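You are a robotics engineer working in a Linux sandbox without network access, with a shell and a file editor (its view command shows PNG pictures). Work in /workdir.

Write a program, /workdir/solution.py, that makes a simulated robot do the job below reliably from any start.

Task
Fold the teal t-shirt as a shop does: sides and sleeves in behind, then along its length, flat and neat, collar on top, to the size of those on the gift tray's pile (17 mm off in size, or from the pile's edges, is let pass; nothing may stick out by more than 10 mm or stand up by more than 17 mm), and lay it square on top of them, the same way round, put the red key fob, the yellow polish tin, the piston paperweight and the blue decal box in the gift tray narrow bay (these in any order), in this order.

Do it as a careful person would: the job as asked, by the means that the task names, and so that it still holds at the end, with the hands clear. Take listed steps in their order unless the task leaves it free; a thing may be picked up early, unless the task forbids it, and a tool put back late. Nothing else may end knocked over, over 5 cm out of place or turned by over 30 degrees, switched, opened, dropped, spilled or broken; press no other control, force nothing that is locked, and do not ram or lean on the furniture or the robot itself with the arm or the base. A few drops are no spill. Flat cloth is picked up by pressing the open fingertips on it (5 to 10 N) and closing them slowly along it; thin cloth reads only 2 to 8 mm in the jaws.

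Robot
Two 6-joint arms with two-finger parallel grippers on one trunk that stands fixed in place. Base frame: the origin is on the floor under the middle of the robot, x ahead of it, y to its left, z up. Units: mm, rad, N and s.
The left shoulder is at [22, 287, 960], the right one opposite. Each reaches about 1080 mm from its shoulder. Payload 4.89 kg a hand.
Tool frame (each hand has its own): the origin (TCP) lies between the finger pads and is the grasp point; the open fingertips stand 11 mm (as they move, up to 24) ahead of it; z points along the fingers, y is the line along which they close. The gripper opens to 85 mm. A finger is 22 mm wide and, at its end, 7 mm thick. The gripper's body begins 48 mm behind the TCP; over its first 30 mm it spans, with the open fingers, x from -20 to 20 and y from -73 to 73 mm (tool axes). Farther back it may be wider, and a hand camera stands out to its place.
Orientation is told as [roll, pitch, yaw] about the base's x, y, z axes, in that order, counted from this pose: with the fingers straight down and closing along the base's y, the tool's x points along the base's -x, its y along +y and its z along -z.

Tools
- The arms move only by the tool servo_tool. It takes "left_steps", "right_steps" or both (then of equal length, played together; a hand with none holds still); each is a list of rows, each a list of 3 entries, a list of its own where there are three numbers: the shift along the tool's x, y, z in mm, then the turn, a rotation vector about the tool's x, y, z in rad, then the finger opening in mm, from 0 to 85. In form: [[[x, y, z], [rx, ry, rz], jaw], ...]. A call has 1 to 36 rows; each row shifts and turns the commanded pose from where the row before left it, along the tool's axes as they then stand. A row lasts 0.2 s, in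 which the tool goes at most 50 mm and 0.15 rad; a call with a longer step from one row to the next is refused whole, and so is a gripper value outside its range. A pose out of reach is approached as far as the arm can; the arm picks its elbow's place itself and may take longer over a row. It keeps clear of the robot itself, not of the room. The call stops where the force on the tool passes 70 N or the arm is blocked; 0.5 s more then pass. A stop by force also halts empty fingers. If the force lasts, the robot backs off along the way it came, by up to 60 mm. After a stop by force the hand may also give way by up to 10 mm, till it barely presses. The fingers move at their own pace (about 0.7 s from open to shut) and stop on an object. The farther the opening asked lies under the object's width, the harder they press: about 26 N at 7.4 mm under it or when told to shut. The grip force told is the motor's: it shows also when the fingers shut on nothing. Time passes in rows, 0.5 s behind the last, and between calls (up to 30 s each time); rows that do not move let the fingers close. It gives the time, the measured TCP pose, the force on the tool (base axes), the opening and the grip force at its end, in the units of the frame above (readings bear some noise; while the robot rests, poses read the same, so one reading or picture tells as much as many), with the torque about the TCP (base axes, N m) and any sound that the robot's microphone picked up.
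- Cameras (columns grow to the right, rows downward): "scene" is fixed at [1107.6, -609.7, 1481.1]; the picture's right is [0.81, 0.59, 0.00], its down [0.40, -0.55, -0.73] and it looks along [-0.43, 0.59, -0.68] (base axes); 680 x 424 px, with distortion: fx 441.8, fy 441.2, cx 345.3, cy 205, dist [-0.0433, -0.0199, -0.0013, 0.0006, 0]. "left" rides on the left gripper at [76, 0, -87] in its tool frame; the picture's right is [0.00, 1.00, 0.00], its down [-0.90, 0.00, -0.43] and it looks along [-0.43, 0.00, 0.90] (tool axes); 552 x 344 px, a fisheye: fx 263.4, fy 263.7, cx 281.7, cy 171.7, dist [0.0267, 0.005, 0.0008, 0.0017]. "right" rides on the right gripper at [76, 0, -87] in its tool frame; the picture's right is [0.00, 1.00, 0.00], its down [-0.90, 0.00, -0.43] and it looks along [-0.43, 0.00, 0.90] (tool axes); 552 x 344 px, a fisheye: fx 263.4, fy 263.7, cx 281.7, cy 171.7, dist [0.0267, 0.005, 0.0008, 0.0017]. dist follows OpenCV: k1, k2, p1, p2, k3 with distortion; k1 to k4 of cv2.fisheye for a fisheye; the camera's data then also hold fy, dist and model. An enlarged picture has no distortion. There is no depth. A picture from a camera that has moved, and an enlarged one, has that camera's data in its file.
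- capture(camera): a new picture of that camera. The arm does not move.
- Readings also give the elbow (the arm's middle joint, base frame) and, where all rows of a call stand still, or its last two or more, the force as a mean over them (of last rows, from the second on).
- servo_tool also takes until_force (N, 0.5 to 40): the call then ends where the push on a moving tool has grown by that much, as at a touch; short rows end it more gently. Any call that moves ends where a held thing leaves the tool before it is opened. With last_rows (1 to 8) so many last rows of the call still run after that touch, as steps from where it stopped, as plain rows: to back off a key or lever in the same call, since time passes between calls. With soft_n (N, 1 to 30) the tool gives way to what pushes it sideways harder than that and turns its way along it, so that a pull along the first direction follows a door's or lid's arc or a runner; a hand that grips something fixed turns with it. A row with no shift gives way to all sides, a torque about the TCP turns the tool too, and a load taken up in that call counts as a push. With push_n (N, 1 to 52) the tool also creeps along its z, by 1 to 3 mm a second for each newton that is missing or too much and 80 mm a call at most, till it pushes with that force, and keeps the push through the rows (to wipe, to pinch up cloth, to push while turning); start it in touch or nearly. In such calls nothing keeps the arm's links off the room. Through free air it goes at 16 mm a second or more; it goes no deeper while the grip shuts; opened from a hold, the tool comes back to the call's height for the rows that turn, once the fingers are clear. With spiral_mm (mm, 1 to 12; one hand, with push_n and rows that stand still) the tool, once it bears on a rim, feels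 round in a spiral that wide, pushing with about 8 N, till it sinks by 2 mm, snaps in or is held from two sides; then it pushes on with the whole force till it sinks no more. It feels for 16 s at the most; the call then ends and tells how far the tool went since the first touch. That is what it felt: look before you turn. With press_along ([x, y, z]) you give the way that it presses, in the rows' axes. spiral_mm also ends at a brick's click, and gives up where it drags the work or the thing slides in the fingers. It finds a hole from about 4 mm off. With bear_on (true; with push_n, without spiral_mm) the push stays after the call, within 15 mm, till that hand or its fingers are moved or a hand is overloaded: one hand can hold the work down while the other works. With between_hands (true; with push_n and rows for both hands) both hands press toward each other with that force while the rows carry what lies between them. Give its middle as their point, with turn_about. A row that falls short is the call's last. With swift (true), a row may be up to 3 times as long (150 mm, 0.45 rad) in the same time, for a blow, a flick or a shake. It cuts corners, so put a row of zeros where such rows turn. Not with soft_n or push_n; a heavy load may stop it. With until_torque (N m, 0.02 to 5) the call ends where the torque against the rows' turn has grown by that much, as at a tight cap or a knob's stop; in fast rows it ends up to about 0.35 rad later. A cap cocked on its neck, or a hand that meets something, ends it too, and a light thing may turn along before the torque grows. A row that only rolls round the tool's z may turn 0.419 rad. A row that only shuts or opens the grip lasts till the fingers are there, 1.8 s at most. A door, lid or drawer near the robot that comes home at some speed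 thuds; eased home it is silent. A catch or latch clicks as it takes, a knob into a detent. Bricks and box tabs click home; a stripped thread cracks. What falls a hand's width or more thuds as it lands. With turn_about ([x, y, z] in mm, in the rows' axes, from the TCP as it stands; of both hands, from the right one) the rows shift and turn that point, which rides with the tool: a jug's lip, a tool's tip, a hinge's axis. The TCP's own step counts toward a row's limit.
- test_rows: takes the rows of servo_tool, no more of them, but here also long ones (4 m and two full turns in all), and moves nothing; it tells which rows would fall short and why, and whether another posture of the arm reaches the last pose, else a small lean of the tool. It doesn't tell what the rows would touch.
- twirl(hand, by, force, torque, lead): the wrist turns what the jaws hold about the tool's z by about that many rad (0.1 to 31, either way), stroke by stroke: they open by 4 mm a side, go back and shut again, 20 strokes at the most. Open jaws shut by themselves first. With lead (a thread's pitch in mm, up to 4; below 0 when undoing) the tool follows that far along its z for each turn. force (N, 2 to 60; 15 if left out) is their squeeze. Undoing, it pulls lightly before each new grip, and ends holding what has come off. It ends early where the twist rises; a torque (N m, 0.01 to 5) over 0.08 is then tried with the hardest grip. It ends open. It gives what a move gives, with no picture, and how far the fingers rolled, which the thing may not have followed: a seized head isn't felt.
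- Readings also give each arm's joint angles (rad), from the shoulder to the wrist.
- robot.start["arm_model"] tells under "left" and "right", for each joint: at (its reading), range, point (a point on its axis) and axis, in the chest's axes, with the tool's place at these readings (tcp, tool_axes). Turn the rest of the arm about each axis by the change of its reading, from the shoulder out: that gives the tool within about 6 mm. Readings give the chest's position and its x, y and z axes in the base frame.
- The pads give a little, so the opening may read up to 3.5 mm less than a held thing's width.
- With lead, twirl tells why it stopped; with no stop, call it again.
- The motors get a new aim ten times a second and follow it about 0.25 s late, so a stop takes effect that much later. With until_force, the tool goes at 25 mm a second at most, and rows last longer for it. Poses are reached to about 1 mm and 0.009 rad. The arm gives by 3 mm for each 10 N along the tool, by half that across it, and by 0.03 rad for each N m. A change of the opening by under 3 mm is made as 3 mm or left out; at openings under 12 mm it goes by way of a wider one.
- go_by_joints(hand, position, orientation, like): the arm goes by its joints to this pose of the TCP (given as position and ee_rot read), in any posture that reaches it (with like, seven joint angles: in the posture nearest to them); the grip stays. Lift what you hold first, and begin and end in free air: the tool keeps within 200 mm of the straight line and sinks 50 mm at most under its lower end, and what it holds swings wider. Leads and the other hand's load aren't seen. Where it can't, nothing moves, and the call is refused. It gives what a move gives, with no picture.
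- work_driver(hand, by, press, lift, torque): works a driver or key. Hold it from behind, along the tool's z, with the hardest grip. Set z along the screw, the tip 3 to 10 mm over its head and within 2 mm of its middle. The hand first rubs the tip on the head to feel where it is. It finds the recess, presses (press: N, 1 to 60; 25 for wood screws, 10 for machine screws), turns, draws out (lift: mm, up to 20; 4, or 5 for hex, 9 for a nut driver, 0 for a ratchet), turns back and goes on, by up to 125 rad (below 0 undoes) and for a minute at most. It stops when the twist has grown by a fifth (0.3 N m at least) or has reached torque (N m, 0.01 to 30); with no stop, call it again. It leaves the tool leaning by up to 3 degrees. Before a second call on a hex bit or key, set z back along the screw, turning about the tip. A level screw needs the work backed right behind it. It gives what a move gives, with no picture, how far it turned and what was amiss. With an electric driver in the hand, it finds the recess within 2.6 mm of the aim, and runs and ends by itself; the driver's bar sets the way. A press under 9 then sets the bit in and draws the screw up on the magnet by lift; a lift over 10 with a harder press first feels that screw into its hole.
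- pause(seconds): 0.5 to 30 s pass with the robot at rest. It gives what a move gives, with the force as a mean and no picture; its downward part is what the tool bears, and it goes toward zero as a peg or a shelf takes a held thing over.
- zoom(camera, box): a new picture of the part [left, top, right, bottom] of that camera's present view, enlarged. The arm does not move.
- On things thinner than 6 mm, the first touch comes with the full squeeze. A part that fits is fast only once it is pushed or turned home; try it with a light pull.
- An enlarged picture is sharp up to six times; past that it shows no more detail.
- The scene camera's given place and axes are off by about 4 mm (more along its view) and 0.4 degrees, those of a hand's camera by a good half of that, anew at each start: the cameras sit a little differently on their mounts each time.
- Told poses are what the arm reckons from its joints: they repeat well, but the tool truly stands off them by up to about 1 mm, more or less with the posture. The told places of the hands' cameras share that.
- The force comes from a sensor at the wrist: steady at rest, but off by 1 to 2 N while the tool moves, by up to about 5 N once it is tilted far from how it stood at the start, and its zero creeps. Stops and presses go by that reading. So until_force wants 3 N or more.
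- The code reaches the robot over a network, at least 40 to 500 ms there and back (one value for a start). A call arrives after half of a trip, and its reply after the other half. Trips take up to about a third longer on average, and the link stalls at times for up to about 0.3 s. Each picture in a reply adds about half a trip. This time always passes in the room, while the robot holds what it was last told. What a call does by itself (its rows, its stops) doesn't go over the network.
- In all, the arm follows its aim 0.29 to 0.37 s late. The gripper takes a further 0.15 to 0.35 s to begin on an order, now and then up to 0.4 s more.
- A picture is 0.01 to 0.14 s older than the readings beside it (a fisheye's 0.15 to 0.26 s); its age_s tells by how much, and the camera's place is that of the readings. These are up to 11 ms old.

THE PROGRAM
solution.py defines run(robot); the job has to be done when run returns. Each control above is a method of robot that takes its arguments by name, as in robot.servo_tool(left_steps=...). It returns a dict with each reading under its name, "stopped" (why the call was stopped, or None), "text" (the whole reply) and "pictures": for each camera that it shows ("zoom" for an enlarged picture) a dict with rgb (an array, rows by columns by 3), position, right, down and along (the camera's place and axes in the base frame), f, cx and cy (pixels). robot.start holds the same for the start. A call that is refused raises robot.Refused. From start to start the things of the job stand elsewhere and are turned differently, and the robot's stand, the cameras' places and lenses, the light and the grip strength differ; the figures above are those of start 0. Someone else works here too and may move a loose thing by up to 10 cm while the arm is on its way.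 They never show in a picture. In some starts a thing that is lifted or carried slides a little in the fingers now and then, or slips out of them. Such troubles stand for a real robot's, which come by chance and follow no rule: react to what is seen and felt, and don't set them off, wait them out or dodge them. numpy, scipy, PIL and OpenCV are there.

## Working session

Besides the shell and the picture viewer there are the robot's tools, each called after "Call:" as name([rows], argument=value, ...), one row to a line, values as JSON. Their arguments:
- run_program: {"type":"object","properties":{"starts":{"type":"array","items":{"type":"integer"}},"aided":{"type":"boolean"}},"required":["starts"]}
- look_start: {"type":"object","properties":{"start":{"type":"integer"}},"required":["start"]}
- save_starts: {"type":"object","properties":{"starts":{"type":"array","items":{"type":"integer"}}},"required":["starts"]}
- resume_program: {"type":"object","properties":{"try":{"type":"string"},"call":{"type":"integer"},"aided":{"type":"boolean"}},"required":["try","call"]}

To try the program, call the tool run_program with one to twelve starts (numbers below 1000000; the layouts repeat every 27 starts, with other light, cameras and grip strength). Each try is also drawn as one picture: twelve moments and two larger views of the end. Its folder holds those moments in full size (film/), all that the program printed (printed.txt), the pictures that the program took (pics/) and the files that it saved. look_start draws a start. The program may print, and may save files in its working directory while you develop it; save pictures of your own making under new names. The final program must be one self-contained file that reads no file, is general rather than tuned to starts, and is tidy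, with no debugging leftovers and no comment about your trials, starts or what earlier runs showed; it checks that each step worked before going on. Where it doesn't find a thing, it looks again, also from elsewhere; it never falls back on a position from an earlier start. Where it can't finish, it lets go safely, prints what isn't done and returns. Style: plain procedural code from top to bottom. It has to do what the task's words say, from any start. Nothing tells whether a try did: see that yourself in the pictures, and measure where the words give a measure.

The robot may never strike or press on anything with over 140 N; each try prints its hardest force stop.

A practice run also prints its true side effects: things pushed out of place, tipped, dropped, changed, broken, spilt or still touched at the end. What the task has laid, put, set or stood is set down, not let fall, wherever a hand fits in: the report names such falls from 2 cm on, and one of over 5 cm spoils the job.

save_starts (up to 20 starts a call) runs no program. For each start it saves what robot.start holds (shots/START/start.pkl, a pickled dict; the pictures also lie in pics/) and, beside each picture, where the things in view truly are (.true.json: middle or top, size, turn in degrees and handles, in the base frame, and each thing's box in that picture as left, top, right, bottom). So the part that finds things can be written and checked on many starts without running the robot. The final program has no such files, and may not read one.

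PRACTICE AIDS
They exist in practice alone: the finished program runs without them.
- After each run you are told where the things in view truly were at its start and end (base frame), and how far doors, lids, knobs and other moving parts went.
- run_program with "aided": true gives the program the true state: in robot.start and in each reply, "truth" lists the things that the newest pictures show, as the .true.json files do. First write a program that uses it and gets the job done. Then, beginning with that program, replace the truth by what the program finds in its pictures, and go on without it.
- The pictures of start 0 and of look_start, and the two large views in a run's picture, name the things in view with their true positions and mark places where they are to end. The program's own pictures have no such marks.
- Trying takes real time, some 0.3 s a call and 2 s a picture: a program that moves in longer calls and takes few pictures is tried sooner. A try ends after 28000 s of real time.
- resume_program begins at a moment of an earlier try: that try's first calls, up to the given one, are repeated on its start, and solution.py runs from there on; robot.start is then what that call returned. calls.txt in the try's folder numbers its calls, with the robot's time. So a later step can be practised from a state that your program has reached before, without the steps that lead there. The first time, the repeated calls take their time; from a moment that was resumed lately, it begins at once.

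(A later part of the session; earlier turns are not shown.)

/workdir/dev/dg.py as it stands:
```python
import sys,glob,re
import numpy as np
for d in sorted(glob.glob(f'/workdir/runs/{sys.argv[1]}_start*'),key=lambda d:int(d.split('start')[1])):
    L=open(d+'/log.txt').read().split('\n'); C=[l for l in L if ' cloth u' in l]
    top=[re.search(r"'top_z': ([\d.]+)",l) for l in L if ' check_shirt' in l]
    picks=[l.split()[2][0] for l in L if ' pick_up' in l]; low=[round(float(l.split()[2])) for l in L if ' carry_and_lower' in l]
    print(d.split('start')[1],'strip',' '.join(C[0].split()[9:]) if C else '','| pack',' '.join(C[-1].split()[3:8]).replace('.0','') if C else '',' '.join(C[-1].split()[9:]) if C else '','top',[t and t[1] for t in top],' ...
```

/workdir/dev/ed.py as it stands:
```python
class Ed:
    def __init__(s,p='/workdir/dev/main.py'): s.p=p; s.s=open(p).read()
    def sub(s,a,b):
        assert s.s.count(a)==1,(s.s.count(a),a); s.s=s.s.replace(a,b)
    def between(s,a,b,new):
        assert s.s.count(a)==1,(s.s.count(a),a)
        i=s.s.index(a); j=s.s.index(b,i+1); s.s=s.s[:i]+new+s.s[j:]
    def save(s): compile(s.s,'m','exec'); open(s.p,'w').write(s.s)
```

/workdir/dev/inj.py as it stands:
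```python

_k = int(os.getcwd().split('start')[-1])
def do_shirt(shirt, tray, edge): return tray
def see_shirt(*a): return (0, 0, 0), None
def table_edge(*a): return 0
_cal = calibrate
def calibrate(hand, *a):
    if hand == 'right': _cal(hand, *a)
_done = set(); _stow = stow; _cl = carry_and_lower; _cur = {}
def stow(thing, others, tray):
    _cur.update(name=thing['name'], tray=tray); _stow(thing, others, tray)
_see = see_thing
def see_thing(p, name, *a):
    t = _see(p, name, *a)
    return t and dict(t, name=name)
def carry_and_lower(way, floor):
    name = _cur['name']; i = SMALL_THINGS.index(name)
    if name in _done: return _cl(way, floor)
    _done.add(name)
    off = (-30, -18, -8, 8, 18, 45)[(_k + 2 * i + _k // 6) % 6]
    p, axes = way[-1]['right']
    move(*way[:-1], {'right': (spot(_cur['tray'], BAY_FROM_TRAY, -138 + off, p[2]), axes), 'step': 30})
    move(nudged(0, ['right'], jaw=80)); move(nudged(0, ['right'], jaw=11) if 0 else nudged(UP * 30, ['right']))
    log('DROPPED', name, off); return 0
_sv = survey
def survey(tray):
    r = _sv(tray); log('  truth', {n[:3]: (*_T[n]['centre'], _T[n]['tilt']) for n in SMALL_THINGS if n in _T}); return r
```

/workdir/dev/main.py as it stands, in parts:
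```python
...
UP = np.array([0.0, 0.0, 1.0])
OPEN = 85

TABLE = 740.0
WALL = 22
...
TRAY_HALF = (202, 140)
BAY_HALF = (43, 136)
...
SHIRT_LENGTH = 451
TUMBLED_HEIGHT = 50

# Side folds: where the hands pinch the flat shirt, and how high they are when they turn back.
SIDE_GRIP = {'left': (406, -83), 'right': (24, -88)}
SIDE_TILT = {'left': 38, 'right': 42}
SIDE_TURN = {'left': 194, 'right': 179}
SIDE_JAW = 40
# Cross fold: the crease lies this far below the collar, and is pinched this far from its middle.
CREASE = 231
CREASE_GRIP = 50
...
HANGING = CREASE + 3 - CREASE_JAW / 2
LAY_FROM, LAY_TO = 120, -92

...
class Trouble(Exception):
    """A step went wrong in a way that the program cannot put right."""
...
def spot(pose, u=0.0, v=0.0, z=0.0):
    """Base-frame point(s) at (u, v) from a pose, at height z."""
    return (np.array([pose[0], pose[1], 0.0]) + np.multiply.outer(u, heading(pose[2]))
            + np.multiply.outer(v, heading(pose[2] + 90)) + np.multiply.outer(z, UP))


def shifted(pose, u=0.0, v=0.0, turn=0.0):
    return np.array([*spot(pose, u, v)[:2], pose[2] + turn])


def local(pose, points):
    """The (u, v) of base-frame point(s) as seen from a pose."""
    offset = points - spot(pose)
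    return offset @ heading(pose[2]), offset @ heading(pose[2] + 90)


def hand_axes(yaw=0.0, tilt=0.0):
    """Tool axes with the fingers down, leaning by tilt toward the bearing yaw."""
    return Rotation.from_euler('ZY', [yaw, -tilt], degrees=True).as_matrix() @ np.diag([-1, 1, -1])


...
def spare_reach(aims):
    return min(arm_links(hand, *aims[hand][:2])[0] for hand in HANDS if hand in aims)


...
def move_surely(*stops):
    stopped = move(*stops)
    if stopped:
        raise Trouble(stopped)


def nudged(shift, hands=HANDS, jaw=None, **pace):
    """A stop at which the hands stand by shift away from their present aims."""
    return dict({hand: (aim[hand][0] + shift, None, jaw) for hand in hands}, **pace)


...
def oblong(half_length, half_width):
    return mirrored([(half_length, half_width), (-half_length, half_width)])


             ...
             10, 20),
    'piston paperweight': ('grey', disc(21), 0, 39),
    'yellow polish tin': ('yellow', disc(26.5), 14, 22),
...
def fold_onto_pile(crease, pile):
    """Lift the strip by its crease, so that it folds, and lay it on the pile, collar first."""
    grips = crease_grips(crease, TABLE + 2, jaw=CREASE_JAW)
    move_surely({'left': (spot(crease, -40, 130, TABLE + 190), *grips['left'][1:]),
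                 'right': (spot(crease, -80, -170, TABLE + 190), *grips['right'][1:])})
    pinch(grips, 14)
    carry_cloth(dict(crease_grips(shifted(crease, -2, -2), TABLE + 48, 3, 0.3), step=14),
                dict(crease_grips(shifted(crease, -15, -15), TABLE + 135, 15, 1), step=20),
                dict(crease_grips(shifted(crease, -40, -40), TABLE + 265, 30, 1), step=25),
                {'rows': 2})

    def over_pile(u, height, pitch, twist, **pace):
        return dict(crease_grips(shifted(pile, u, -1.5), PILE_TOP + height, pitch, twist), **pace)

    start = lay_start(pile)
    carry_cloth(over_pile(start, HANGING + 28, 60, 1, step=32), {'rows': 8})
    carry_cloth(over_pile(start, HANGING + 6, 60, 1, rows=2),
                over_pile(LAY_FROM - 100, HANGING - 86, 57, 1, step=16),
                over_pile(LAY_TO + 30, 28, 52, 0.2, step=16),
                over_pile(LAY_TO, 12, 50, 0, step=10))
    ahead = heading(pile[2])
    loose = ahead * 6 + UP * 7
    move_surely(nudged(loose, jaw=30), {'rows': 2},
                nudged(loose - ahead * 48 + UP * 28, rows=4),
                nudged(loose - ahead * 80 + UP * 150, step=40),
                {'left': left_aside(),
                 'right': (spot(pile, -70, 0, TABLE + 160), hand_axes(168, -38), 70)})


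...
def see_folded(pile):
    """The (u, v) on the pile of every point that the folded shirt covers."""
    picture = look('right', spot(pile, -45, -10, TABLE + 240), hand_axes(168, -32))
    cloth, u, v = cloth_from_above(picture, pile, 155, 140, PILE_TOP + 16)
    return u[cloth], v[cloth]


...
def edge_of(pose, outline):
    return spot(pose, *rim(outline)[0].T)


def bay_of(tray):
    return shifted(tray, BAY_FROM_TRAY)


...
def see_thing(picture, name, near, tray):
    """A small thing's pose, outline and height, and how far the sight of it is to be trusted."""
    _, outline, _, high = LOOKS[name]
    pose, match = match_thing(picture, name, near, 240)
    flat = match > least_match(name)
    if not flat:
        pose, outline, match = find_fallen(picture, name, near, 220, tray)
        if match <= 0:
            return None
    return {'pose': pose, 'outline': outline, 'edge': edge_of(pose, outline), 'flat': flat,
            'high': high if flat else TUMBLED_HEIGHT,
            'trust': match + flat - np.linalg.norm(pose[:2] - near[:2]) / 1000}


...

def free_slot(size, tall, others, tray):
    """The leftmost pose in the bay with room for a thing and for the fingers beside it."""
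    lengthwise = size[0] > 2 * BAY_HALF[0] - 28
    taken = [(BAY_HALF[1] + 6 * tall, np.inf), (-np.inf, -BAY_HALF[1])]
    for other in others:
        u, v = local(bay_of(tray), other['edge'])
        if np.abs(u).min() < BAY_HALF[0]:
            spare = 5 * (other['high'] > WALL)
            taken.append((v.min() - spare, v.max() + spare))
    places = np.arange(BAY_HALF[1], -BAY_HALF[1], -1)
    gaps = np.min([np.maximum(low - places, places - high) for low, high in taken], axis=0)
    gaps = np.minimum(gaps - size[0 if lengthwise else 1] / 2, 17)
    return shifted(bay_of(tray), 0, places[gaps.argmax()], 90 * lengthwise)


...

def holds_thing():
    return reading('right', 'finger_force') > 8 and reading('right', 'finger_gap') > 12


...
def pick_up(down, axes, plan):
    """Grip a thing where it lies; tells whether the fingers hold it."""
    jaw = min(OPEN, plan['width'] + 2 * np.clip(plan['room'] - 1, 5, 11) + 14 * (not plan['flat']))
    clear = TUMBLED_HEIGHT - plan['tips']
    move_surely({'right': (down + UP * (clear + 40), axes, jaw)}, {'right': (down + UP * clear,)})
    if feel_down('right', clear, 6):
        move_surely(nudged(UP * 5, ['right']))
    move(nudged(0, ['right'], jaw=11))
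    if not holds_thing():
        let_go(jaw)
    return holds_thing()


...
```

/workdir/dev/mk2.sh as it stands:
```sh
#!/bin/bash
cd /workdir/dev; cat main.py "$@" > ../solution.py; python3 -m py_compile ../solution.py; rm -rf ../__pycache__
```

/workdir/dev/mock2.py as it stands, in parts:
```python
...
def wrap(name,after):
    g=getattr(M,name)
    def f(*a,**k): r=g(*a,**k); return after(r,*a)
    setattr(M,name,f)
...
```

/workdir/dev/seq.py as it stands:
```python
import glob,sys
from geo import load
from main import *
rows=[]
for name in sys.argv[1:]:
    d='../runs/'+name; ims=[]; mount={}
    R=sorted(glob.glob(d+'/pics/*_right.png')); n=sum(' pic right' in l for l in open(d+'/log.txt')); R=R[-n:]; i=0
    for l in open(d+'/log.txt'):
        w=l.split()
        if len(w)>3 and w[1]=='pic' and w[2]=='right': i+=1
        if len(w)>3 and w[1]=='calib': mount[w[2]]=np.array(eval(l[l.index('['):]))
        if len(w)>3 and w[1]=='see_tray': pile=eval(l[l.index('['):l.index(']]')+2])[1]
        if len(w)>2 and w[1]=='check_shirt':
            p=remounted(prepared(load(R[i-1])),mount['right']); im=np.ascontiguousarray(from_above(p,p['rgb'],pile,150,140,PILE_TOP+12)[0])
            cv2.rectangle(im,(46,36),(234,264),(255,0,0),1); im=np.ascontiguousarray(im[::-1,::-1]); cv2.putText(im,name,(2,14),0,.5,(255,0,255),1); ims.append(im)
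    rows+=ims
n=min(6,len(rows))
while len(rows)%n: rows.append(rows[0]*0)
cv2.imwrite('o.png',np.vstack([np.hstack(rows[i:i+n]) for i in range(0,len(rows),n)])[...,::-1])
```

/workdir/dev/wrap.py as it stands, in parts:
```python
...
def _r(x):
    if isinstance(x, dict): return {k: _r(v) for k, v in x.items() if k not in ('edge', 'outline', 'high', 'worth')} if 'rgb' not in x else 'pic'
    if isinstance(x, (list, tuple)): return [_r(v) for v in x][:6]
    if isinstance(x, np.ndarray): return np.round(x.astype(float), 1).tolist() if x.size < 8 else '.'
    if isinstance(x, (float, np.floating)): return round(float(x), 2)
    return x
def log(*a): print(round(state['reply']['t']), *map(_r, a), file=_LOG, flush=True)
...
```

```bash
cd /workdir/dev; python3 dg.py 026 | cut -c1-260; grep -A200 "check_shirt" ../runs/026_start53/log.txt | grep -vE "pic |find gift" | grep -E "survey|plan_grip|pick_up|carry|feel|STOP" | sed "s/'trust'/t/g; s/'flat'/f/g; s/'pose'//g; s/paperweight//; s/[':]//g" | cut -c1-250 | sed -n 1,42p; python3 seq.py $(cd ../runs; ls -d 026_*)
```

```text
30 strip 64 179 179 181 179 178 178 177 | pack -119 111 v -93 98 172 179 177 175 184 185 191 186 top ['793.0', '794.0', '794.0', '795.0'] TTTT [0, 0, 2, 1] [] 
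33 strip 85 170 174 176 174 171 167 162 | pack -120 105 v -93 90 169 174 177 178 175 183 183 184 top ['797.0', '797.0'] FTTTT [0, -1, 3, 2] [] 
35 strip 157 160 163 165 164 163 158 156 | pack -121 111 v -95 87 156 165 168 171 173 179 183 178 top ['795.0'] TTTT [-1, 0, -2, 1] [] 
40 strip 167 165 165 164 163 161 157 154 | pack -118 114 v -90 88 159 162 163 167 171 176 178 175 top ['797.0'] TTTT [0, 0, 6, -1] [] 
46 strip 163 165 168 171 171 169 165 160 | pack -120 107 v -87 87 165 168 168 164 163 174 175 173 top ['794.0'] TFTTT [-1, 2, 0, 1] [] 
49 strip 171 171 171 172 170 167 163 156 | pack -119 108 v -92 91 167 168 168 168 179 183 182 172 top ['796.0'] FTTTT [1, 0, 2, 1] [] 
51 strip 170 174 175 176 176 173 170 168 | pack -125 104 v -93 93 170 177 173 172 181 183 181 182 top ['794.0', '795.0', '796.0'] TTTFT [0, 1, 0, 2] [] 
52 strip 161 161 162 162 162 161 157 155 | pack -124 104 v -93 81 163 161 162 165 168 170 174 171 top ['795.0'] TTTT [-1, 2, -1, 1] [] 
53 strip 169 169 169 169 168 167 161 152 | pack -119 113 v -94 93 167 171 172 170 184 188 186 182 top ['795.0'] TTTTTFFTTTT [1, 32, 0, 16, -1, 14, 0, 12, 1, 12, 0, 13, 0, 12, 0] ['180 STOP 72 stopped in row 12 (right hand): the held thing left the to'] Not don

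72 strip 175 174 174 175 173 169 166 161 | pack -120 107 v -95 84 166 173 175 172 167 177 177 176 top ['794.0', '795.0'] TTTT [-1, 4, 1, 0] [] 
101 strip 91 172 172 172 170 168 166 161 | pack -121 107 v -89 95 169 175 177 175 168 182 182 183 top ['795.0'] TTTT [0, 0, 1, 1] [] 
324 strip 124 167 170 173 173 171 167 164 | pack -124 107 v -91 93 160 172 169 175 183 184 183 181 top ['796.0', '797.0'] TFTTTT [-1, 1, 32, 0, 1] ['256 STOP 106 stopped in row 14 (right hand): the held thing left the t'] 
148 survey [[830.7, -49.6, -0.6], {yellow polish tin { [678.0, -283.0, -0.0], f np.True_, t 1.95}, red key fob { [759.3, -237.7, 5.7], f np.True_, t 1.85}, piston  { [789.1, -342.5, 0.0], f np.True_, t 1.66}, blue decal box { [684.2, -367.3, -0.5], f
148 plan_grip {grip [789.1, -342.5, 0.0], slot [676.8, 55.9, -0.6], tilt 0, width 41.64, room 12, f True, tips 19} call 57 gap 85.3
153 feel right False [787.6, -343.0, 782.3] [-0.1, -0.1, 0.9]
155 pick_up True call 60 gap 42.0
162 feel right True [676.1, 55.5, 786.3] [0.0, 0.5, 1.8]
162 carry_and_lower 0.9 call 62 gap 42.0
171 survey [[830.8, -49.8, -0.6], {piston  { [677.8, 55.6, 0.0], f np.True_, t 1.89}, yellow polish tin { [678.1, -283.1, 0.2], f np.True_, t 1.95}, red key fob { [759.5, -238.0, 5.7], f np.True_, t 1.85}, blue decal box { [684.2, -367.4, -0.8], f np
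171 plan_grip {grip [678.1, -283.1, 0.2], slot [676.2, -14.1, -0.6], tilt 0, width 52.7, room 12, f True, tips 5} call 68 gap 84.7
177 feel right False [677.2, -282.6, 767.5] [-0.1, 0.2, 1.0]
180 pick_up True call 71 gap 52.8
180 STOP 72 stopped in row 12 (right hand) the held thing left the tool; the commanded pose is now the measured one
183 carry_and_lower 32.29 call 72 gap 41.2
192 survey [[830.8, -49.6, -0.6], {piston  { [676.9, 57.6, 0.0], f np.True_, t 1.89}, yellow polish tin { [678.1, -36.1, -0.3], f np.True_, t 1.97}, red key fob { [759.5, -237.8, 5.6], f np.True_, t 1.85}, blue decal box { [684.3, -367.4, -0.6], f np
192 plan_grip {grip [684.3, -367.4, -0.6], slot [675.3, -96.9, -0.6], tilt 0, width 34.0, room 12, f True, tips 5} call 78 gap 85.3
198 feel right False [683.7, -367.7, 767.9] [0.4, 0.0, 0.9]
199 pick_up True call 81 gap 33.6
205 feel right True [675.0, -96.8, 772.0] [0.7, 0.1, 1.5]
205 carry_and_lower -0.28 call 83 gap 33.1
214 survey [[830.7, -49.9, -0.6], {piston  { [676.8, 55.8, 0.0], f np.True_, t 1.89}, yellow polish tin { [678.4, -34.7, 0.2], f np.True_, t 1.97}, blue decal box { [675.5, -97.4, -1.0], f np.True_, t 1.93}, red key fob { [759.5, -237.6, 5.7], f np.T
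214 plan_grip {grip [759.5, -237.6, 5.7], slot [674.8, -149.4, 89.4], tilt 0, width 34.0, room 12, f True, tips 5} call 89 gap 85.3
220 feel right False [759.3, -237.6, 767.7] [0.0, -0.5, 1.2]
221 pick_up True call 92 gap 33.9
227 feel right True [674.6, -149.6, 788.6] [0.3, 0.0, 2.5]
227 carry_and_lower 16.32 call 94 gap 33.9
234 feel right True [759.5, -237.1, 767.1] [-0.2, 0.1, 1.2]
234 carry_and_lower -1.18 call 96 gap 33.9
243 survey [[830.8, -49.7, -0.5], {piston  { [676.7, 56.4, 0.0], f np.True_, t 1.89}, yellow polish tin { [678.6, -34.6, 0.4], f np.True_, t 1.97}, blue decal box { [675.8, -97.2, -1.0], f np.True_, t 1.93}, red key fob { [759.3, -237.1, 5.6], f np.T
243 plan_grip {grip [759.3, -237.1, 5.6], slot [674.9, -149.3, 89.5], tilt 0, width 34.0, room 12, f True, tips 5} call 102 gap 85.3
249 feel right False [759.2, -237.5, 767.5] [-0.2, 0.0, 0.8]
251 pick_up True call 105 gap 33.9
257 feel right True [674.7, -149.4, 786.7] [1.0, -0.2, 2.2]
257 carry_and_lower 14.42 call 107 gap 33.9
264 feel right True [759.9, -236.6, 767.8] [0.3, 0.3, 1.0]
264 carry_and_lower -0.48 call 109 gap 33.9
273 survey [[830.5, -49.8, -0.6], {piston  { [676.8, 56.5, 0.0], f np.True_, t 1.89}, yellow polish tin { [678.5, -34.5, 0.5], f np.True_, t 1.97}, blue decal box { [675.6, -97.1, -1.1], f np.True_, t 1.93}, red key fob { [759.8, -236.3, 5.0], f np.T
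273 plan_grip {grip [759.8, -236.3, 5.0], slot [674.4, -149.1, 89.4], tilt 0, width 34.0, room 12, f True, tips 5} call 115 gap 85.3
281 feel right False [759.6, -236.6, 767.3] [0.5, -0.7, 0.8]
285 pick_up False call 120 gap 56.0
291 survey [[831.0, -50.0, -0.5], {piston  { [677.5, 56.6, 0.0], f np.True_, t 1.89}, yellow polish tin { [678.7, -34.8, 0.3], f np.True_, t 1.97}, blue decal box { [676.1, -97.2, -1.1], f np.True_, t 1.91}, red key fob { [701.9, -225.7, 1.3], f np.T
291 plan_grip {grip [701.9, -225.7, 1.3], slot [675.0, -149.5, 89.5], tilt 0, width 34.0, room 11.6, f True, tips 5} call 124 gap 85.3
297 feel right True [701.6, -226.0, 775.3] [0.2, 0.3, 2.1]
304 pick_up False call 130 gap 55.7
```

View /workdir/dev/o.png

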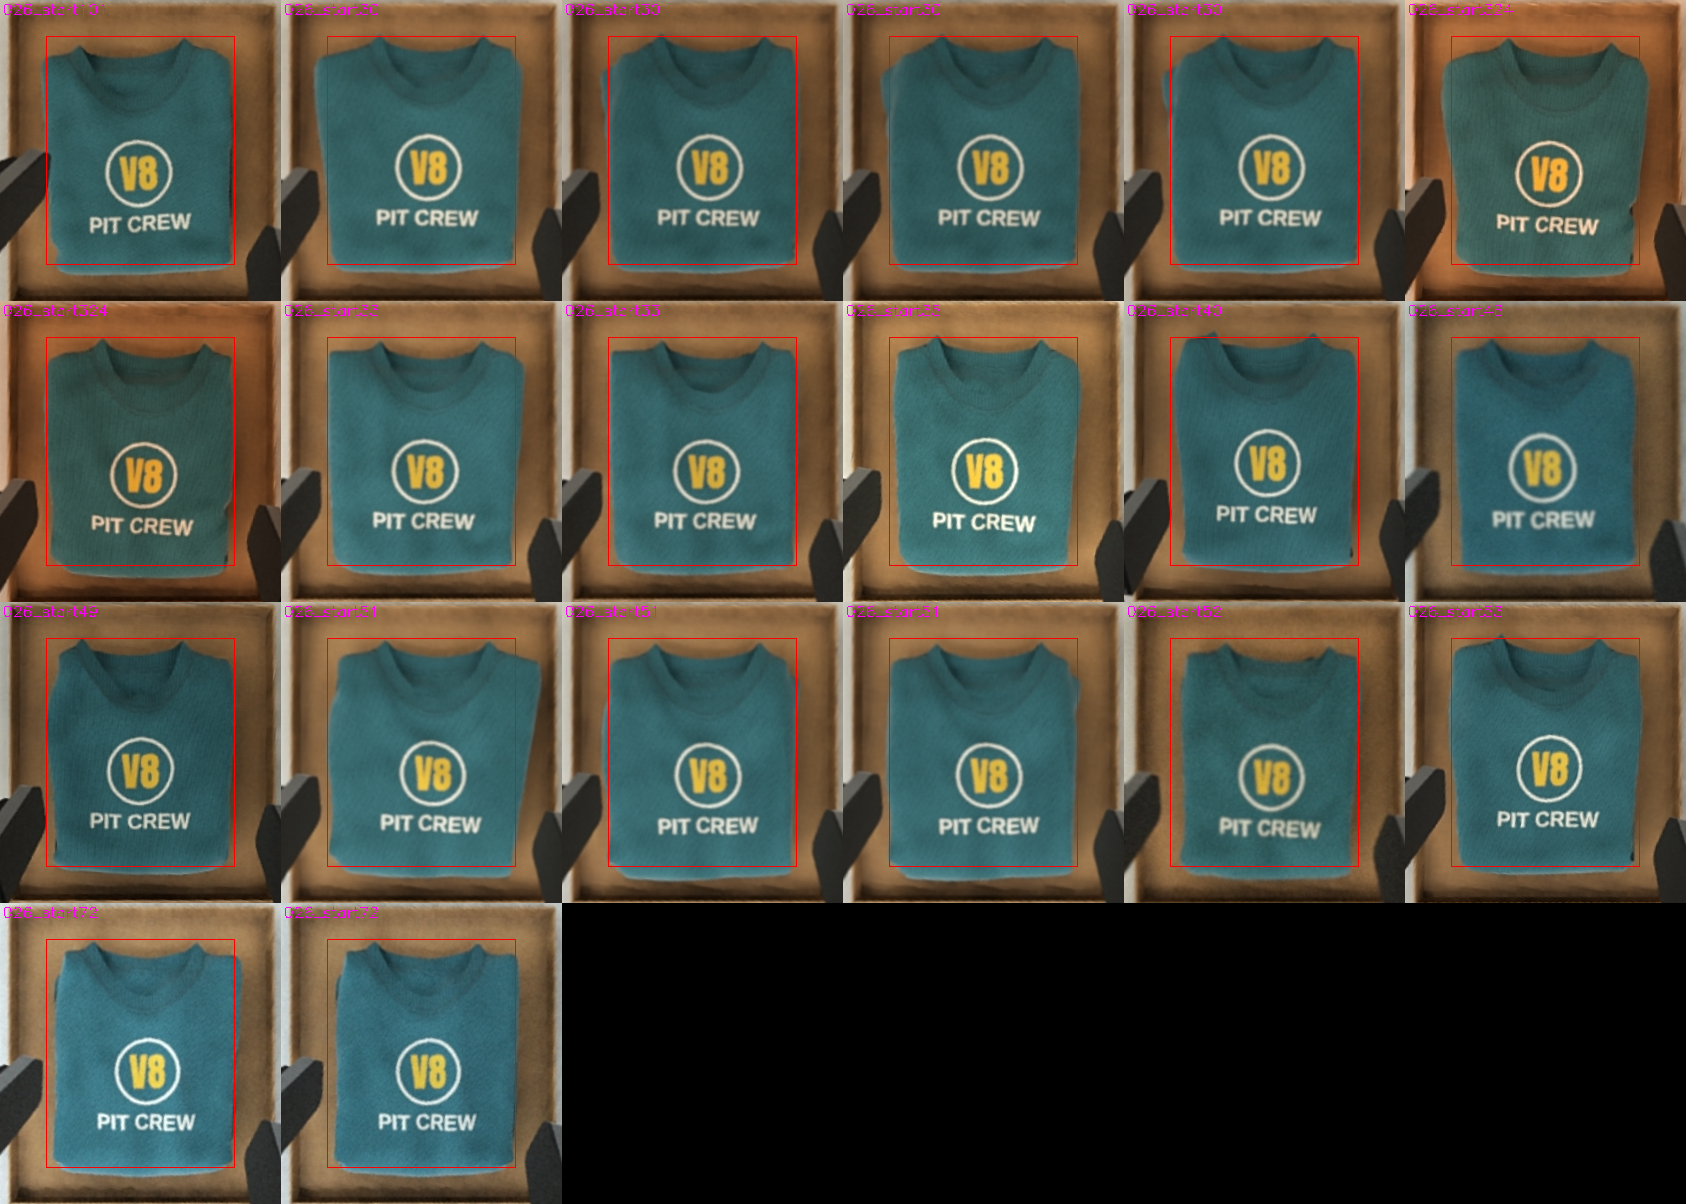

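```bash
cd /workdir/dev; cat > tr.py <<'E'
import sys,glob,numpy as np
from main import local,shifted
for d in sorted(glob.glob(f'/workdir/runs/{sys.argv[1]}_start*'),key=lambda d:int(d.split('start')[1])):
    L=open(d+'/log.txt').read().split('\n')[-2]; T=eval(L[L.index('{'):]); b=T['gift tray narrow bay']; s=T['teal t-shirt']
    pile=shifted((*b['top'][:2],(b['yaw']+180)%180-90),198)
    f=lambda P:' '.join('%d,%d'%tuple(np.round(local(pile,np.array(p)))) for p in P)
    print(d.split('start')[1],'corners',f(s['corners']),'| neck',f([s['neck']]),'| hem',f(s['own_corners'][:2]),'| mid',f([s['centre']]),s['top_z'])
E
python3 tr.py 026
cat > slots.py <<'E'
import numpy as np,sys
rng=np.random.default_rng(0)
S=[(42,42,5),(53,53,0),(56,34,0),(76,34,0)]
def slot(size,taken,CAP,F):
    places=np.arange(136,-136,-1); taken=taken+[(136,1e9),(-1e9,-136)]
    gaps=np.min([np.maximum(a-places,places-b) for a,b in taken],axis=0); best=None
    for turn in (0,1):
        ext=np.array([size[0],size[1]+2*F])[::1-2*turn]/2
        c=np.minimum(np.minimum(gaps-ext[1],43-ext[0]),CAP); v=places[c.argmax()]
        o=(c.max()-.5*turn,v,size[1-turn]/2)
        if best is None or o[0]>best[0]: best=o
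    return best
for CAP,F in ((7,10),(6,10),(5,10)):
  for nd in (0,1,2):
    W=[]
    for _ in range(1 if nd==0 else 2000):
        drop=rng.choice(3,nd,replace=False); taken=[]; w=99; tr=[]
        for i,s in enumerate(S):
            c,v,h=slot(s,taken,CAP,F)
            if i in drop:
                v2=rng.uniform(-136+h,v)
                if all(v2+h<a or v2-h>b for a,b in taken): v=v2
            else: w=min(w,c)
            taken.append((v-h-s[2],v+h+s[2])); tr.append((v,h,c))
        W.append(w)
    print(CAP,nd,np.round(np.percentile(W,[0,1,5,20]),1),np.mean(np.array(W)<0),tr if nd==0 else '')
E
python3 slots.py
```

```text
30 corners 104,-85 81,110 -111,87 -107,-83 | neck 106,-7 | hem 74,21 73,-10 | mid -10,3 794.0
33 corners -100,-89 98,-85 98,88 -107,87 | neck 98,-10 | hem 72,11 64,-29 | mid -13,0 797.0
35 corners 90,-92 100,86 -106,82 -110,-82 | neck 104,-4 | hem 74,11 75,-35 | mid -14,0 795.0
40 corners 106,-85 111,78 -107,80 -104,-87 | neck 111,6 | hem 65,10 64,-21 | mid -9,0 797.0
46 corners -107,-88 97,-84 102,90 -111,82 | neck 105,4 | hem 69,-5 60,-28 | mid -13,0 794.0
49 corners 96,-89 116,57 -113,83 -113,-81 | neck 103,10 | hem 79,10 63,-40 | mid -14,-1 796.0
51 corners 95,-87 90,90 -121,75 -118,-87 | neck 101,-6 | hem 67,21 79,-39 | mid -15,0 796.0
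52 corners 94,-88 99,76 -107,83 -115,-81 | neck 98,-12 | hem 74,10 76,-19 | mid -16,-1 795.0
53 corners -106,-87 100,-92 101,88 -107,82 | neck 107,-4 | hem 73,1 59,-16 | mid -9,1 795.0
72 corners -109,-85 93,-94 103,74 -112,83 | neck 102,-4 | hem 71,13 63,-31 | mid -14,-5 795.0
101 corners -107,-89 96,-84 91,98 -116,80 | neck 100,13 | hem 78,12 74,-16 | mid -15,3 795.0
324 corners 94,-89 93,94 -104,87 -109,-87 | neck 101,-13 | hem 66,1 56,-10 | mid -12,1 797.0
7 0 [5. 5. 5. 5.] 0.0 [(np.int64(98), 21.0, np.float64(7.0)), (np.int64(28), 26.5, np.float64(7.0)), (np.int64(-33), 17.0, np.float64(7.0)), (np.int64(-82), 17.0, np.float64(5.0))]
7 1 [-3. -2. -1.  2.] 0.0835 
7 2 [-7.8 -6.  -4.2 -0.3] 0.211 
6 0 [5.5 5.5 5.5 5.5] 0.0 [(np.int64(99), 21.0, np.float64(6.0)), (np.int64(30), 26.5, np.float64(6.0)), (np.int64(-30), 17.0, np.float64(6.0)), (np.int64(-91), 38.0, np.float64(5.5))]
6 1 [-2.  -2.  -0.5  2.5] 0.0585 
6 2 [-7.5 -5.6 -3.4  0. ] 0.198 
5 0 [5. 5. 5. 5.] 0.0 [(np.int64(100), 21.0, np.float64(5.0)), (np.int64(32), 26.5, np.float64(5.0)), (np.int64(-27), 17.0, np.float64(5.0)), (np.int64(-76), 17.0, np.float64(5.0))]
5 1 [-2. -1.  0.  3.] 0.029 
5 2 [-7.  -5.5 -3.1  0. ] 0.1815 
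```

```bash
cd /workdir/dev; cat > /tmp/e.py <<'E'
from ed import Ed
e=Ed()
e.sub("LAY_FROM, LAY_TO = 120, -92","LAY_FROM, LAY_TO = 120, -90")
e.sub("CREASE = 231","CREASE = 230")
e.sub("SIDE_TURN = {'left': 194, 'right': 179}","SIDE_TURN = {'left': 198, 'right': 184}")
e.sub("SIDE_GRIP = {'left': (406, -83), 'right': (24, -88)}","SIDE_GRIP = {'left': (406, -84), 'right': (24, -90)}")
e.s=e.s.replace("hand_axes(168, ","hand_axes(174, ")
e.sub("spot(pile, -45, -10, TABLE + 240)","spot(pile, -55, 2, TABLE + 245)")
e.sub("OPEN = 85\n","OPEN = 85\nFINGER = 9\n")
e.sub("TUMBLED_HEIGHT = 50\n","FOB_WITH_RING_HALF = (38, 17)\nTUMBLED_HEIGHT = 50\n")
e.sub("""    return {'pose': pose, 'outline': outline, 'edge': edge_of(pose, outline), 'flat': flat,
            'high': high if flat else TUMBLED_HEIGHT,
""","""    bulk = oblong(*FOB_WITH_RING_HALF) if flat and name == 'red key fob' else outline
    return {'pose': pose, 'edge': edge_of(pose, outline), 'bulk': edge_of(pose, bulk),
            'round': len(outline) > 4, 'flat': flat, 'high': high if flat else TUMBLED_HEIGHT,
""")
e.between("def free_slot(","def holds_thing(",'''def free_slot(size, others, tray):
    """The leftmost pose in the bay with room for a thing and the fingers beside it; that room."""
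    taken = [(BAY_HALF[1], np.inf), (-np.inf, -BAY_HALF[1])]
    for other in others:
        u, v = local(bay_of(tray), other['bulk'])
        if np.abs(u).min() < BAY_HALF[0]:
            spare = 5 * (other['high'] > WALL)
            taken.append((v.min() - spare, v.max() + spare))
    places = np.arange(BAY_HALF[1], -BAY_HALF[1], -1)
    gaps = np.min([np.maximum(low - places, places - high) for low, high in taken], axis=0)
    halves = size / 2 + (0, FINGER)
    slots = []
    for turn, (along, across) in ((0, halves), (90, halves[::-1])):
        room = np.minimum(gaps - across, min(BAY_HALF[0] - along, 6))
        slots.append((shifted(bay_of(tray), 0, places[room.argmax()], turn), room.max()))
    return max(slots, key=lambda slot: slot[1])


def plan_grip(thing, others, tray):
    """The best way to take a thing to the bay; the fingers close across the grip's bearing."""
    walls = np.vstack([edge_of(tray, oblong(*TRAY_HALF)), edge_of(bay_of(tray), oblong(*BAY_HALF))])
    under = walls[[cv2.pointPolygonTest(np.float32(thing['edge'][:, :2]), point, True) > 1
                   for point in walls[:, :2].tolist()]]
    obstacles = np.vstack([walls, *(other['bulk'] for other in others)])
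    plans = []
    for turn in range(-180, 181, 15 if thing['round'] else 90):
        grip = shifted(thing['pose'], turn=turn)
        size = np.ptp(local(grip, thing['bulk']), axis=1)
        u, v = local(grip, obstacles)
        room = min(np.min(np.abs(v[np.abs(u) < 14]), initial=100) - size[1] / 2 - FINGER, 14)
        if len(under):
            room = 14 - np.ptp(local(grip, under)[0])
        slot, slot_room = free_slot(size, others, tray)
        if slot[2] - tray[2] > 45 and grip[2] < tray[2]:
            slot[2] -= 180
        for tilt in (0, 12, -12, 24, -24):
            spare = min(spare_reach({'right': (spot(at, z=TABLE + 70), hand_axes(at[2], tilt))})
                        for at in (grip, slot))
            if spare > 15 and abs(grip[2]) < 140:
                worth = room + slot_room - abs(tilt) / 4 - abs(grip[2]) / 60 - size[1] / 4
                plans.append({'grip': grip, 'slot': slot, 'tilt': tilt, 'width': size[1],
                              'room': room, 'worth': worth})
    if not plans:
        raise Trouble('a thing lies out of reach')
    plan = max(plans, key=lambda plan: plan['worth'])
    plan['flat'] = thing['flat'] and not len(under)
    plan['tips'] = WALL + 2 if len(under) else max(5, thing['high'] - 20) if thing['flat'] else 9
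    return plan


''')
e.sub("2 * np.clip(plan['room'] - 1, 5, 11)","2 * np.clip(plan['room'] - 3, 4, 11)")
e.sub("move_surely(nudged(UP * 5, ['right']))","move_surely(nudged(UP * 2, ['right']))")
e.save()
w=Ed('/workdir/dev/wrap.py')
w.sub("('edge', 'outline', 'high', 'worth')","('edge', 'bulk', 'round', 'high', 'worth', 'trust')")
w.sub("    if isinstance(x, (float, np.floating))","    if isinstance(x, np.bool_): return bool(x)\n    if isinstance(x, (float, np.floating))")
w.save()
E
PYTHONPATH=. python3 /tmp/e.py; awk 'length>100{print FILENAME": "FNR}' main.py; python3 mock2.py $(seq 0 26) | grep -v "^Not" | sed "s/('slide.*'edge', [0-9]*), //" | cut -c1-200 | awk 'NR%3==1 || !/\[\] \[/'; ./mk2.sh wrap.py inj.py
```

```text
0 t 302 calls 101 [] [('pis', 6, -6, 100, 0, 14, 42), ('yel', 2, -6, 32, 0, 14, 53), ('blu', 73, -6, -27, 0, 14, 34), ('red', 26, 84, -89, 0, 14, 34)]
3 t 300 calls 101 [] [('pis', 4, -3, 100, 0, 14, 42), ('yel', 0, -3, 32, 0, 14, 53), ('blu', -36, -3, -27, 0, 14, 34), ('red', 37, 87, -89, 0, 14, 34)]
6 t 290 calls 100 [] [('pis', 0, 0, 100, 12, 14, 42), ('yel', 5, 0, 32, 0, 14, 53), ('blu', -13, 0, -27, 0, 14, 34), ('red', 9, 90, -89, 0, 14, 34)]
9 t 294 calls 101 [] [('pis', -7, 0, 100, 0, 14, 42), ('yel', -1, 0, 32, 0, 14, 53), ('blu', -38, 0, -27, 0, 14, 34), ('red', -46, -90, -89, 0, 14, 34)]
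12 t 274 calls 92 [] [('pis', 2, 5, 100, 0, 14, 42), ('yel', -1, 5, 32, 0, 14, 53), ('blu', 3, 5, -27, 0, 14, 34), ('red', 21, 95, -89, 0, 14, 34)]
15 t 300 calls 101 [] [('pis', -1, -6, 100, 0, 14, 42), ('yel', -1, -6, 32, 0, 14, 53), ('blu', -13, -6, -27, 0, 14, 34), ('red', -3, 84, -89, 0, 14, 34)]
18 t 279 calls 92 [] [('pis', -6, 3, 100, 0, 14, 42), ('yel', 7, 3, 32, 0, 14, 53), ('blu', -67, 3, -27, 0, 14, 34), ('red', -5, -87, -89, 0, 14, 34)]
21 t 276 calls 92 [] [('pis', 2, 0, 100, 0, 14, 42), ('yel', -7, 0, 32, 0, 14, 53), ('blu', -52, 0, -27, 0, 14, 34), ('red', 82, 90, -88, 0, 14, 34)]
24 t 281 calls 92 [] [('pis', 6, -4, 100, 0, 14, 42), ('yel', -1, -4, 32, 0, 14, 53), ('blu', -4, -4, -27, 0, 14, 34), ('red', -31, -94, -89, 0, 14, 34)]
```

Call:
run_program(starts=[2,4,6,9,11,19,22], aided=true)

```text
start 2: the program ran to its end; ended at 208 s after 108 calls; force stops 0; side effects: none; picture: runs/027_start2/film.png
truly, at the start (base frame, mm): teal t-shirt middle [887.0, 431.0, 742.0], its own corners (two of the hem, then the upper outer ends) [[693.0, 640.0, 742.0], [627.0, 313.0, 742.0], [950.0, 161.0, 743.0], [1049.0, 655.0, 743.0]], the middle of its top edge [1086.0, 391.0, 742.0], 100% lying open; red key fob middle [734.0, -309.0, 748.0], turned 5.0 degrees; gift tray narrow bay top [743.0, -96.0, 744.0], turned -93.0 degrees; yellow polish tin middle [648.0, -306.0, 751.0], turned -4.0 degrees; piston paperweight middle [725.0, -394.0, 759.0], turned -79.0 degrees; blue decal box middle [879.0, -382.0, 750.0], turned 39.0 degrees
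truly, at the end (base frame, mm): teal t-shirt middle [887.0, 431.0, 742.0], its own corners (two of the hem, then the upper outer ends) [[693.0, 640.0, 742.0], [627.0, 313.0, 742.0], [950.0, 161.0, 743.0], [1049.0, 655.0, 743.0]], the middle of its top edge [1086.0, 391.0, 742.0], 100% lying open; red key fob middle [735.0, -195.0, 752.0], turned -93.0 degrees; gift tray narrow bay top [743.0, -96.0, 744.0], turned -93.0 degrees; yellow polish tin middle [745.0, -62.0, 755.0], turned 77.0 degrees; piston paperweight middle [752.0, 3.0, 763.0], turned -84.0 degrees; blue decal box middle [734.0, -132.0, 754.0], turned -2.0 degrees

start 4: the program ran to its end; ended at 292 s after 146 calls; force stops 0; side effects: piston paperweight was let fall 2 cm into its place; picture: runs/027_start4/film.png
truly, at the start (base frame, mm): teal t-shirt middle [897.0, 429.0, 742.0], its own corners (two of the hem, then the upper outer ends) [[693.0, 628.0, 742.0], [643.0, 299.0, 742.0], [973.0, 163.0, 743.0], [1048.0, 662.0, 743.0]], the middle of its top edge [1098.0, 399.0, 742.0], 100% lying open; red key fob middle [860.0, -280.0, 748.0], turned -109.0 degrees; gift tray narrow bay top [764.0, -30.0, 744.0], turned -95.0 degrees; yellow polish tin middle [672.0, -263.0, 751.0], turned -3.0 degrees; piston paperweight middle [712.0, -329.0, 759.0], turned 176.0 degrees; blue decal box middle [698.0, -420.0, 750.0], turned -72.0 degrees
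truly, at the end (base frame, mm): teal t-shirt middle [897.0, 429.0, 742.0], its own corners (two of the hem, then the upper outer ends) [[693.0, 628.0, 742.0], [643.0, 299.0, 742.0], [973.0, 163.0, 743.0], [1048.0, 662.0, 743.0]], the middle of its top edge [1098.0, 399.0, 742.0], 100% lying open; red key fob middle [763.0, -52.0, 752.0], turned 86.0 degrees; gift tray narrow bay top [764.0, -29.0, 744.0], turned -95.0 degrees; yellow polish tin middle [771.0, 69.0, 755.0], turned -37.0 degrees; piston paperweight middle [756.0, -113.0, 765.0], turned 176.0 degrees; blue decal box middle [761.0, -2.0, 761.0], turned 14.0 degrees

start 6: the program ran to its end; ended at 341 s after 169 calls; force stops 0; side effects: none; picture: runs/027_start6/film.png
truly, at the start (base frame, mm): teal t-shirt middle [877.0, 521.0, 742.0], its own corners (two of the hem, then the upper outer ends) [[643.0, 685.0, 742.0], [646.0, 352.0, 742.0], [993.0, 269.0, 743.0], [989.0, 774.0, 743.0]], the middle of its top edge [1079.0, 522.0, 742.0], 100% lying open; red key fob middle [926.0, -183.0, 748.0], turned 99.0 degrees; gift tray narrow bay top [763.0, 61.0, 744.0], turned -90.0 degrees; yellow polish tin middle [649.0, -153.0, 751.0], turned 140.0 degrees; piston paperweight middle [735.0, -177.0, 759.0], turned -135.0 degrees; blue decal box middle [853.0, -312.0, 750.0], turned -103.0 degrees; gift tray middle [918.0, 60.0, 751.0], turned -90.0 degrees; folded teal t-shirt middle [961.0, 61.0, 754.0], turned -91.0 degrees
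truly, at the end (base frame, mm): teal t-shirt middle [877.0, 521.0, 742.0], its own corners (two of the hem, then the upper outer ends) [[643.0, 685.0, 742.0], [646.0, 352.0, 742.0], [993.0, 269.0, 743.0], [989.0, 774.0, 743.0]], the middle of its top edge [1079.0, 522.0, 742.0], 100% lying open; red key fob middle [764.0, 44.0, 761.0], turned 89.0 degrees; gift tray narrow bay top [763.0, 61.0, 744.0], turned -90.0 degrees; yellow polish tin middle [768.0, 88.0, 755.0], turned -125.0 degrees; piston paperweight middle [777.0, 156.0, 765.0], turned 179.0 degrees; blue decal box middle [763.0, -33.0, 754.0], turned -87.0 degrees

start 9: the program ran to its end; ended at 234 s after 118 calls; force stops 0; side effects: gt fob was dropped, not set down; red key fob was let fall 5 cm into its place; picture: runs/027_start9/film.png
truly, at the start (base frame, mm): teal t-shirt middle [912.0, 345.0, 742.0], its own corners (two of the hem, then the upper outer ends) [[656.0, 469.0, 742.0], [713.0, 141.0, 742.0], [1068.0, 116.0, 743.0], [982.0, 613.0, 743.0]], the middle of its top edge [1112.0, 379.0, 742.0], 100% lying open; red key fob middle [946.0, -296.0, 748.0], turned -136.0 degrees; gift tray narrow bay top [752.0, -77.0, 744.0], turned -90.0 degrees; yellow polish tin middle [723.0, -345.0, 751.0], turned -106.0 degrees; piston paperweight middle [705.0, -466.0, 759.0], turned -82.0 degrees; blue decal box middle [780.0, -472.0, 750.0], turned -128.0 degrees
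truly, at the end (base frame, mm): teal t-shirt middle [912.0, 345.0, 742.0], its own corners (two of the hem, then the upper outer ends) [[656.0, 469.0, 742.0], [713.0, 141.0, 742.0], [1068.0, 116.0, 743.0], [982.0, 613.0, 743.0]], the middle of its top edge [1112.0, 379.0, 742.0], 100% lying open; red key fob middle [756.0, -194.0, 761.0], turned 90.0 degrees; gift tray narrow bay top [752.0, -72.0, 744.0], turned -90.0 degrees; yellow polish tin middle [757.0, 23.0, 755.0], turned -8.0 degrees; piston paperweight middle [754.0, -155.0, 765.0], turned 0.0 degrees; blue decal box middle [751.0, -34.0, 761.0], turned 27.0 degrees

start 11: the program ran to its end; ended at 270 s after 124 calls; force stops 0; side effects: blue decal box was let fall 3 cm into its place; picture: runs/027_start11/film.png
truly, at the start (base frame, mm): teal t-shirt middle [846.0, 434.0, 742.0], its own corners (two of the hem, then the upper outer ends) [[624.0, 614.0, 742.0], [605.0, 282.0, 742.0], [945.0, 176.0, 743.0], [974.0, 680.0, 743.0]], the middle of its top edge [1048.0, 423.0, 742.0], 100% lying open; red key fob middle [814.0, -247.0, 748.0], turned -65.0 degrees; gift tray narrow bay top [752.0, -48.0, 744.0], turned -86.0 degrees; yellow polish tin middle [639.0, -191.0, 751.0], turned 49.0 degrees; piston paperweight middle [724.0, -314.0, 759.0], turned -168.0 degrees; blue decal box middle [916.0, -260.0, 750.0], turned -133.0 degrees; gift tray middle [907.0, -37.0, 751.0], turned -86.0 degrees
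truly, at the end (base frame, mm): teal t-shirt middle [846.0, 434.0, 742.0], its own corners (two of the hem, then the upper outer ends) [[624.0, 614.0, 742.0], [605.0, 282.0, 742.0], [945.0, 176.0, 743.0], [974.0, 680.0, 743.0]], the middle of its top edge [1048.0, 423.0, 742.0], 100% lying open; red key fob middle [756.0, -81.0, 752.0], turned 4.0 degrees; gift tray narrow bay top [753.0, -48.0, 744.0], turned -86.0 degrees; yellow polish tin middle [764.0, -12.0, 755.0], turned -26.0 degrees; piston paperweight middle [747.0, 51.0, 763.0], turned -89.0 degrees; blue decal box middle [759.0, -165.0, 754.0], turned -82.0 degrees

start 19: the program ran to its end; ended at 292 s after 151 calls; force stops 0; side effects: red key fob was let fall 3 cm into its place; piston paperweight was let fall 3 cm into its place; picture: runs/027_start19/film.png
truly, at the start (base frame, mm): teal t-shirt middle [876.0, 393.0, 742.0], its own corners (two of the hem, then the upper outer ends) [[653.0, 573.0, 742.0], [635.0, 240.0, 742.0], [975.0, 135.0, 743.0], [1004.0, 639.0, 743.0]], the middle of its top edge [1078.0, 382.0, 742.0], 100% lying open; red key fob middle [943.0, -343.0, 748.0], turned -95.0 degrees; gift tray narrow bay top [670.0, -82.0, 744.0], turned -90.0 degrees; yellow polish tin middle [709.0, -299.0, 751.0], turned 123.0 degrees; piston paperweight middle [649.0, -410.0, 759.0], turned -141.0 degrees; blue decal box middle [846.0, -392.0, 750.0], turned 134.0 degrees; gift tray middle [826.0, -82.0, 751.0], turned -90.0 degrees; folded teal t-shirt middle [868.0, -81.0, 754.0], turned -91.0 degrees
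truly, at the end (base frame, mm): teal t-shirt middle [876.0, 393.0, 742.0], its own corners (two of the hem, then the upper outer ends) [[653.0, 573.0, 742.0], [635.0, 240.0, 742.0], [975.0, 135.0, 743.0], [1004.0, 639.0, 743.0]], the middle of its top edge [1078.0, 382.0, 742.0], 100% lying open; red key fob middle [671.0, -204.0, 773.0], turned -90.0 degrees; gift tray narrow bay top [670.0, -81.0, 744.0], turned -90.0 degrees; yellow polish tin middle [671.0, 12.0, 755.0], turned -164.0 degrees; piston paperweight middle [674.0, -167.0, 765.0], turned 175.0 degrees; blue decal box middle [671.0, -47.0, 761.0], turned -151.0 degrees

start 22: the program ran to its end; ended at 303 s after 154 calls; force stops 0; side effects: blue decal box was let fall 3 cm into its place; picture: runs/027_start22/film.png
truly, at the start (base frame, mm): teal t-shirt middle [880.0, 408.0, 742.0], its own corners (two of the hem, then the upper outer ends) [[646.0, 571.0, 742.0], [651.0, 238.0, 742.0], [999.0, 158.0, 742.0], [991.0, 662.0, 743.0]], the middle of its top edge [1083.0, 411.0, 742.0], 100% lying open; red key fob middle [769.0, -286.0, 748.0], turned -58.0 degrees; gift tray narrow bay top [742.0, -48.0, 744.0], turned -97.0 degrees; yellow polish tin middle [675.0, -294.0, 751.0], turned 142.0 degrees; piston paperweight middle [670.0, -377.0, 759.0], turned 24.0 degrees; blue decal box middle [834.0, -358.0, 750.0], turned 99.0 degrees
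truly, at the end (base frame, mm): teal t-shirt middle [880.0, 408.0, 742.0], its own corners (two of the hem, then the upper outer ends) [[646.0, 571.0, 742.0], [651.0, 238.0, 742.0], [999.0, 158.0, 742.0], [991.0, 662.0, 743.0]], the middle of its top edge [1083.0, 411.0, 742.0], 100% lying open; red key fob middle [744.0, -65.0, 761.0], turned -53.0 degrees; gift tray narrow bay top [742.0, -48.0, 744.0], turned -97.0 degrees; yellow polish tin middle [738.0, -16.0, 755.0], turned 55.0 degrees; piston paperweight middle [771.0, 45.0, 765.0], turned -11.0 degrees; blue decal box middle [730.0, -140.0, 754.0], turned 81.0 degrees
```

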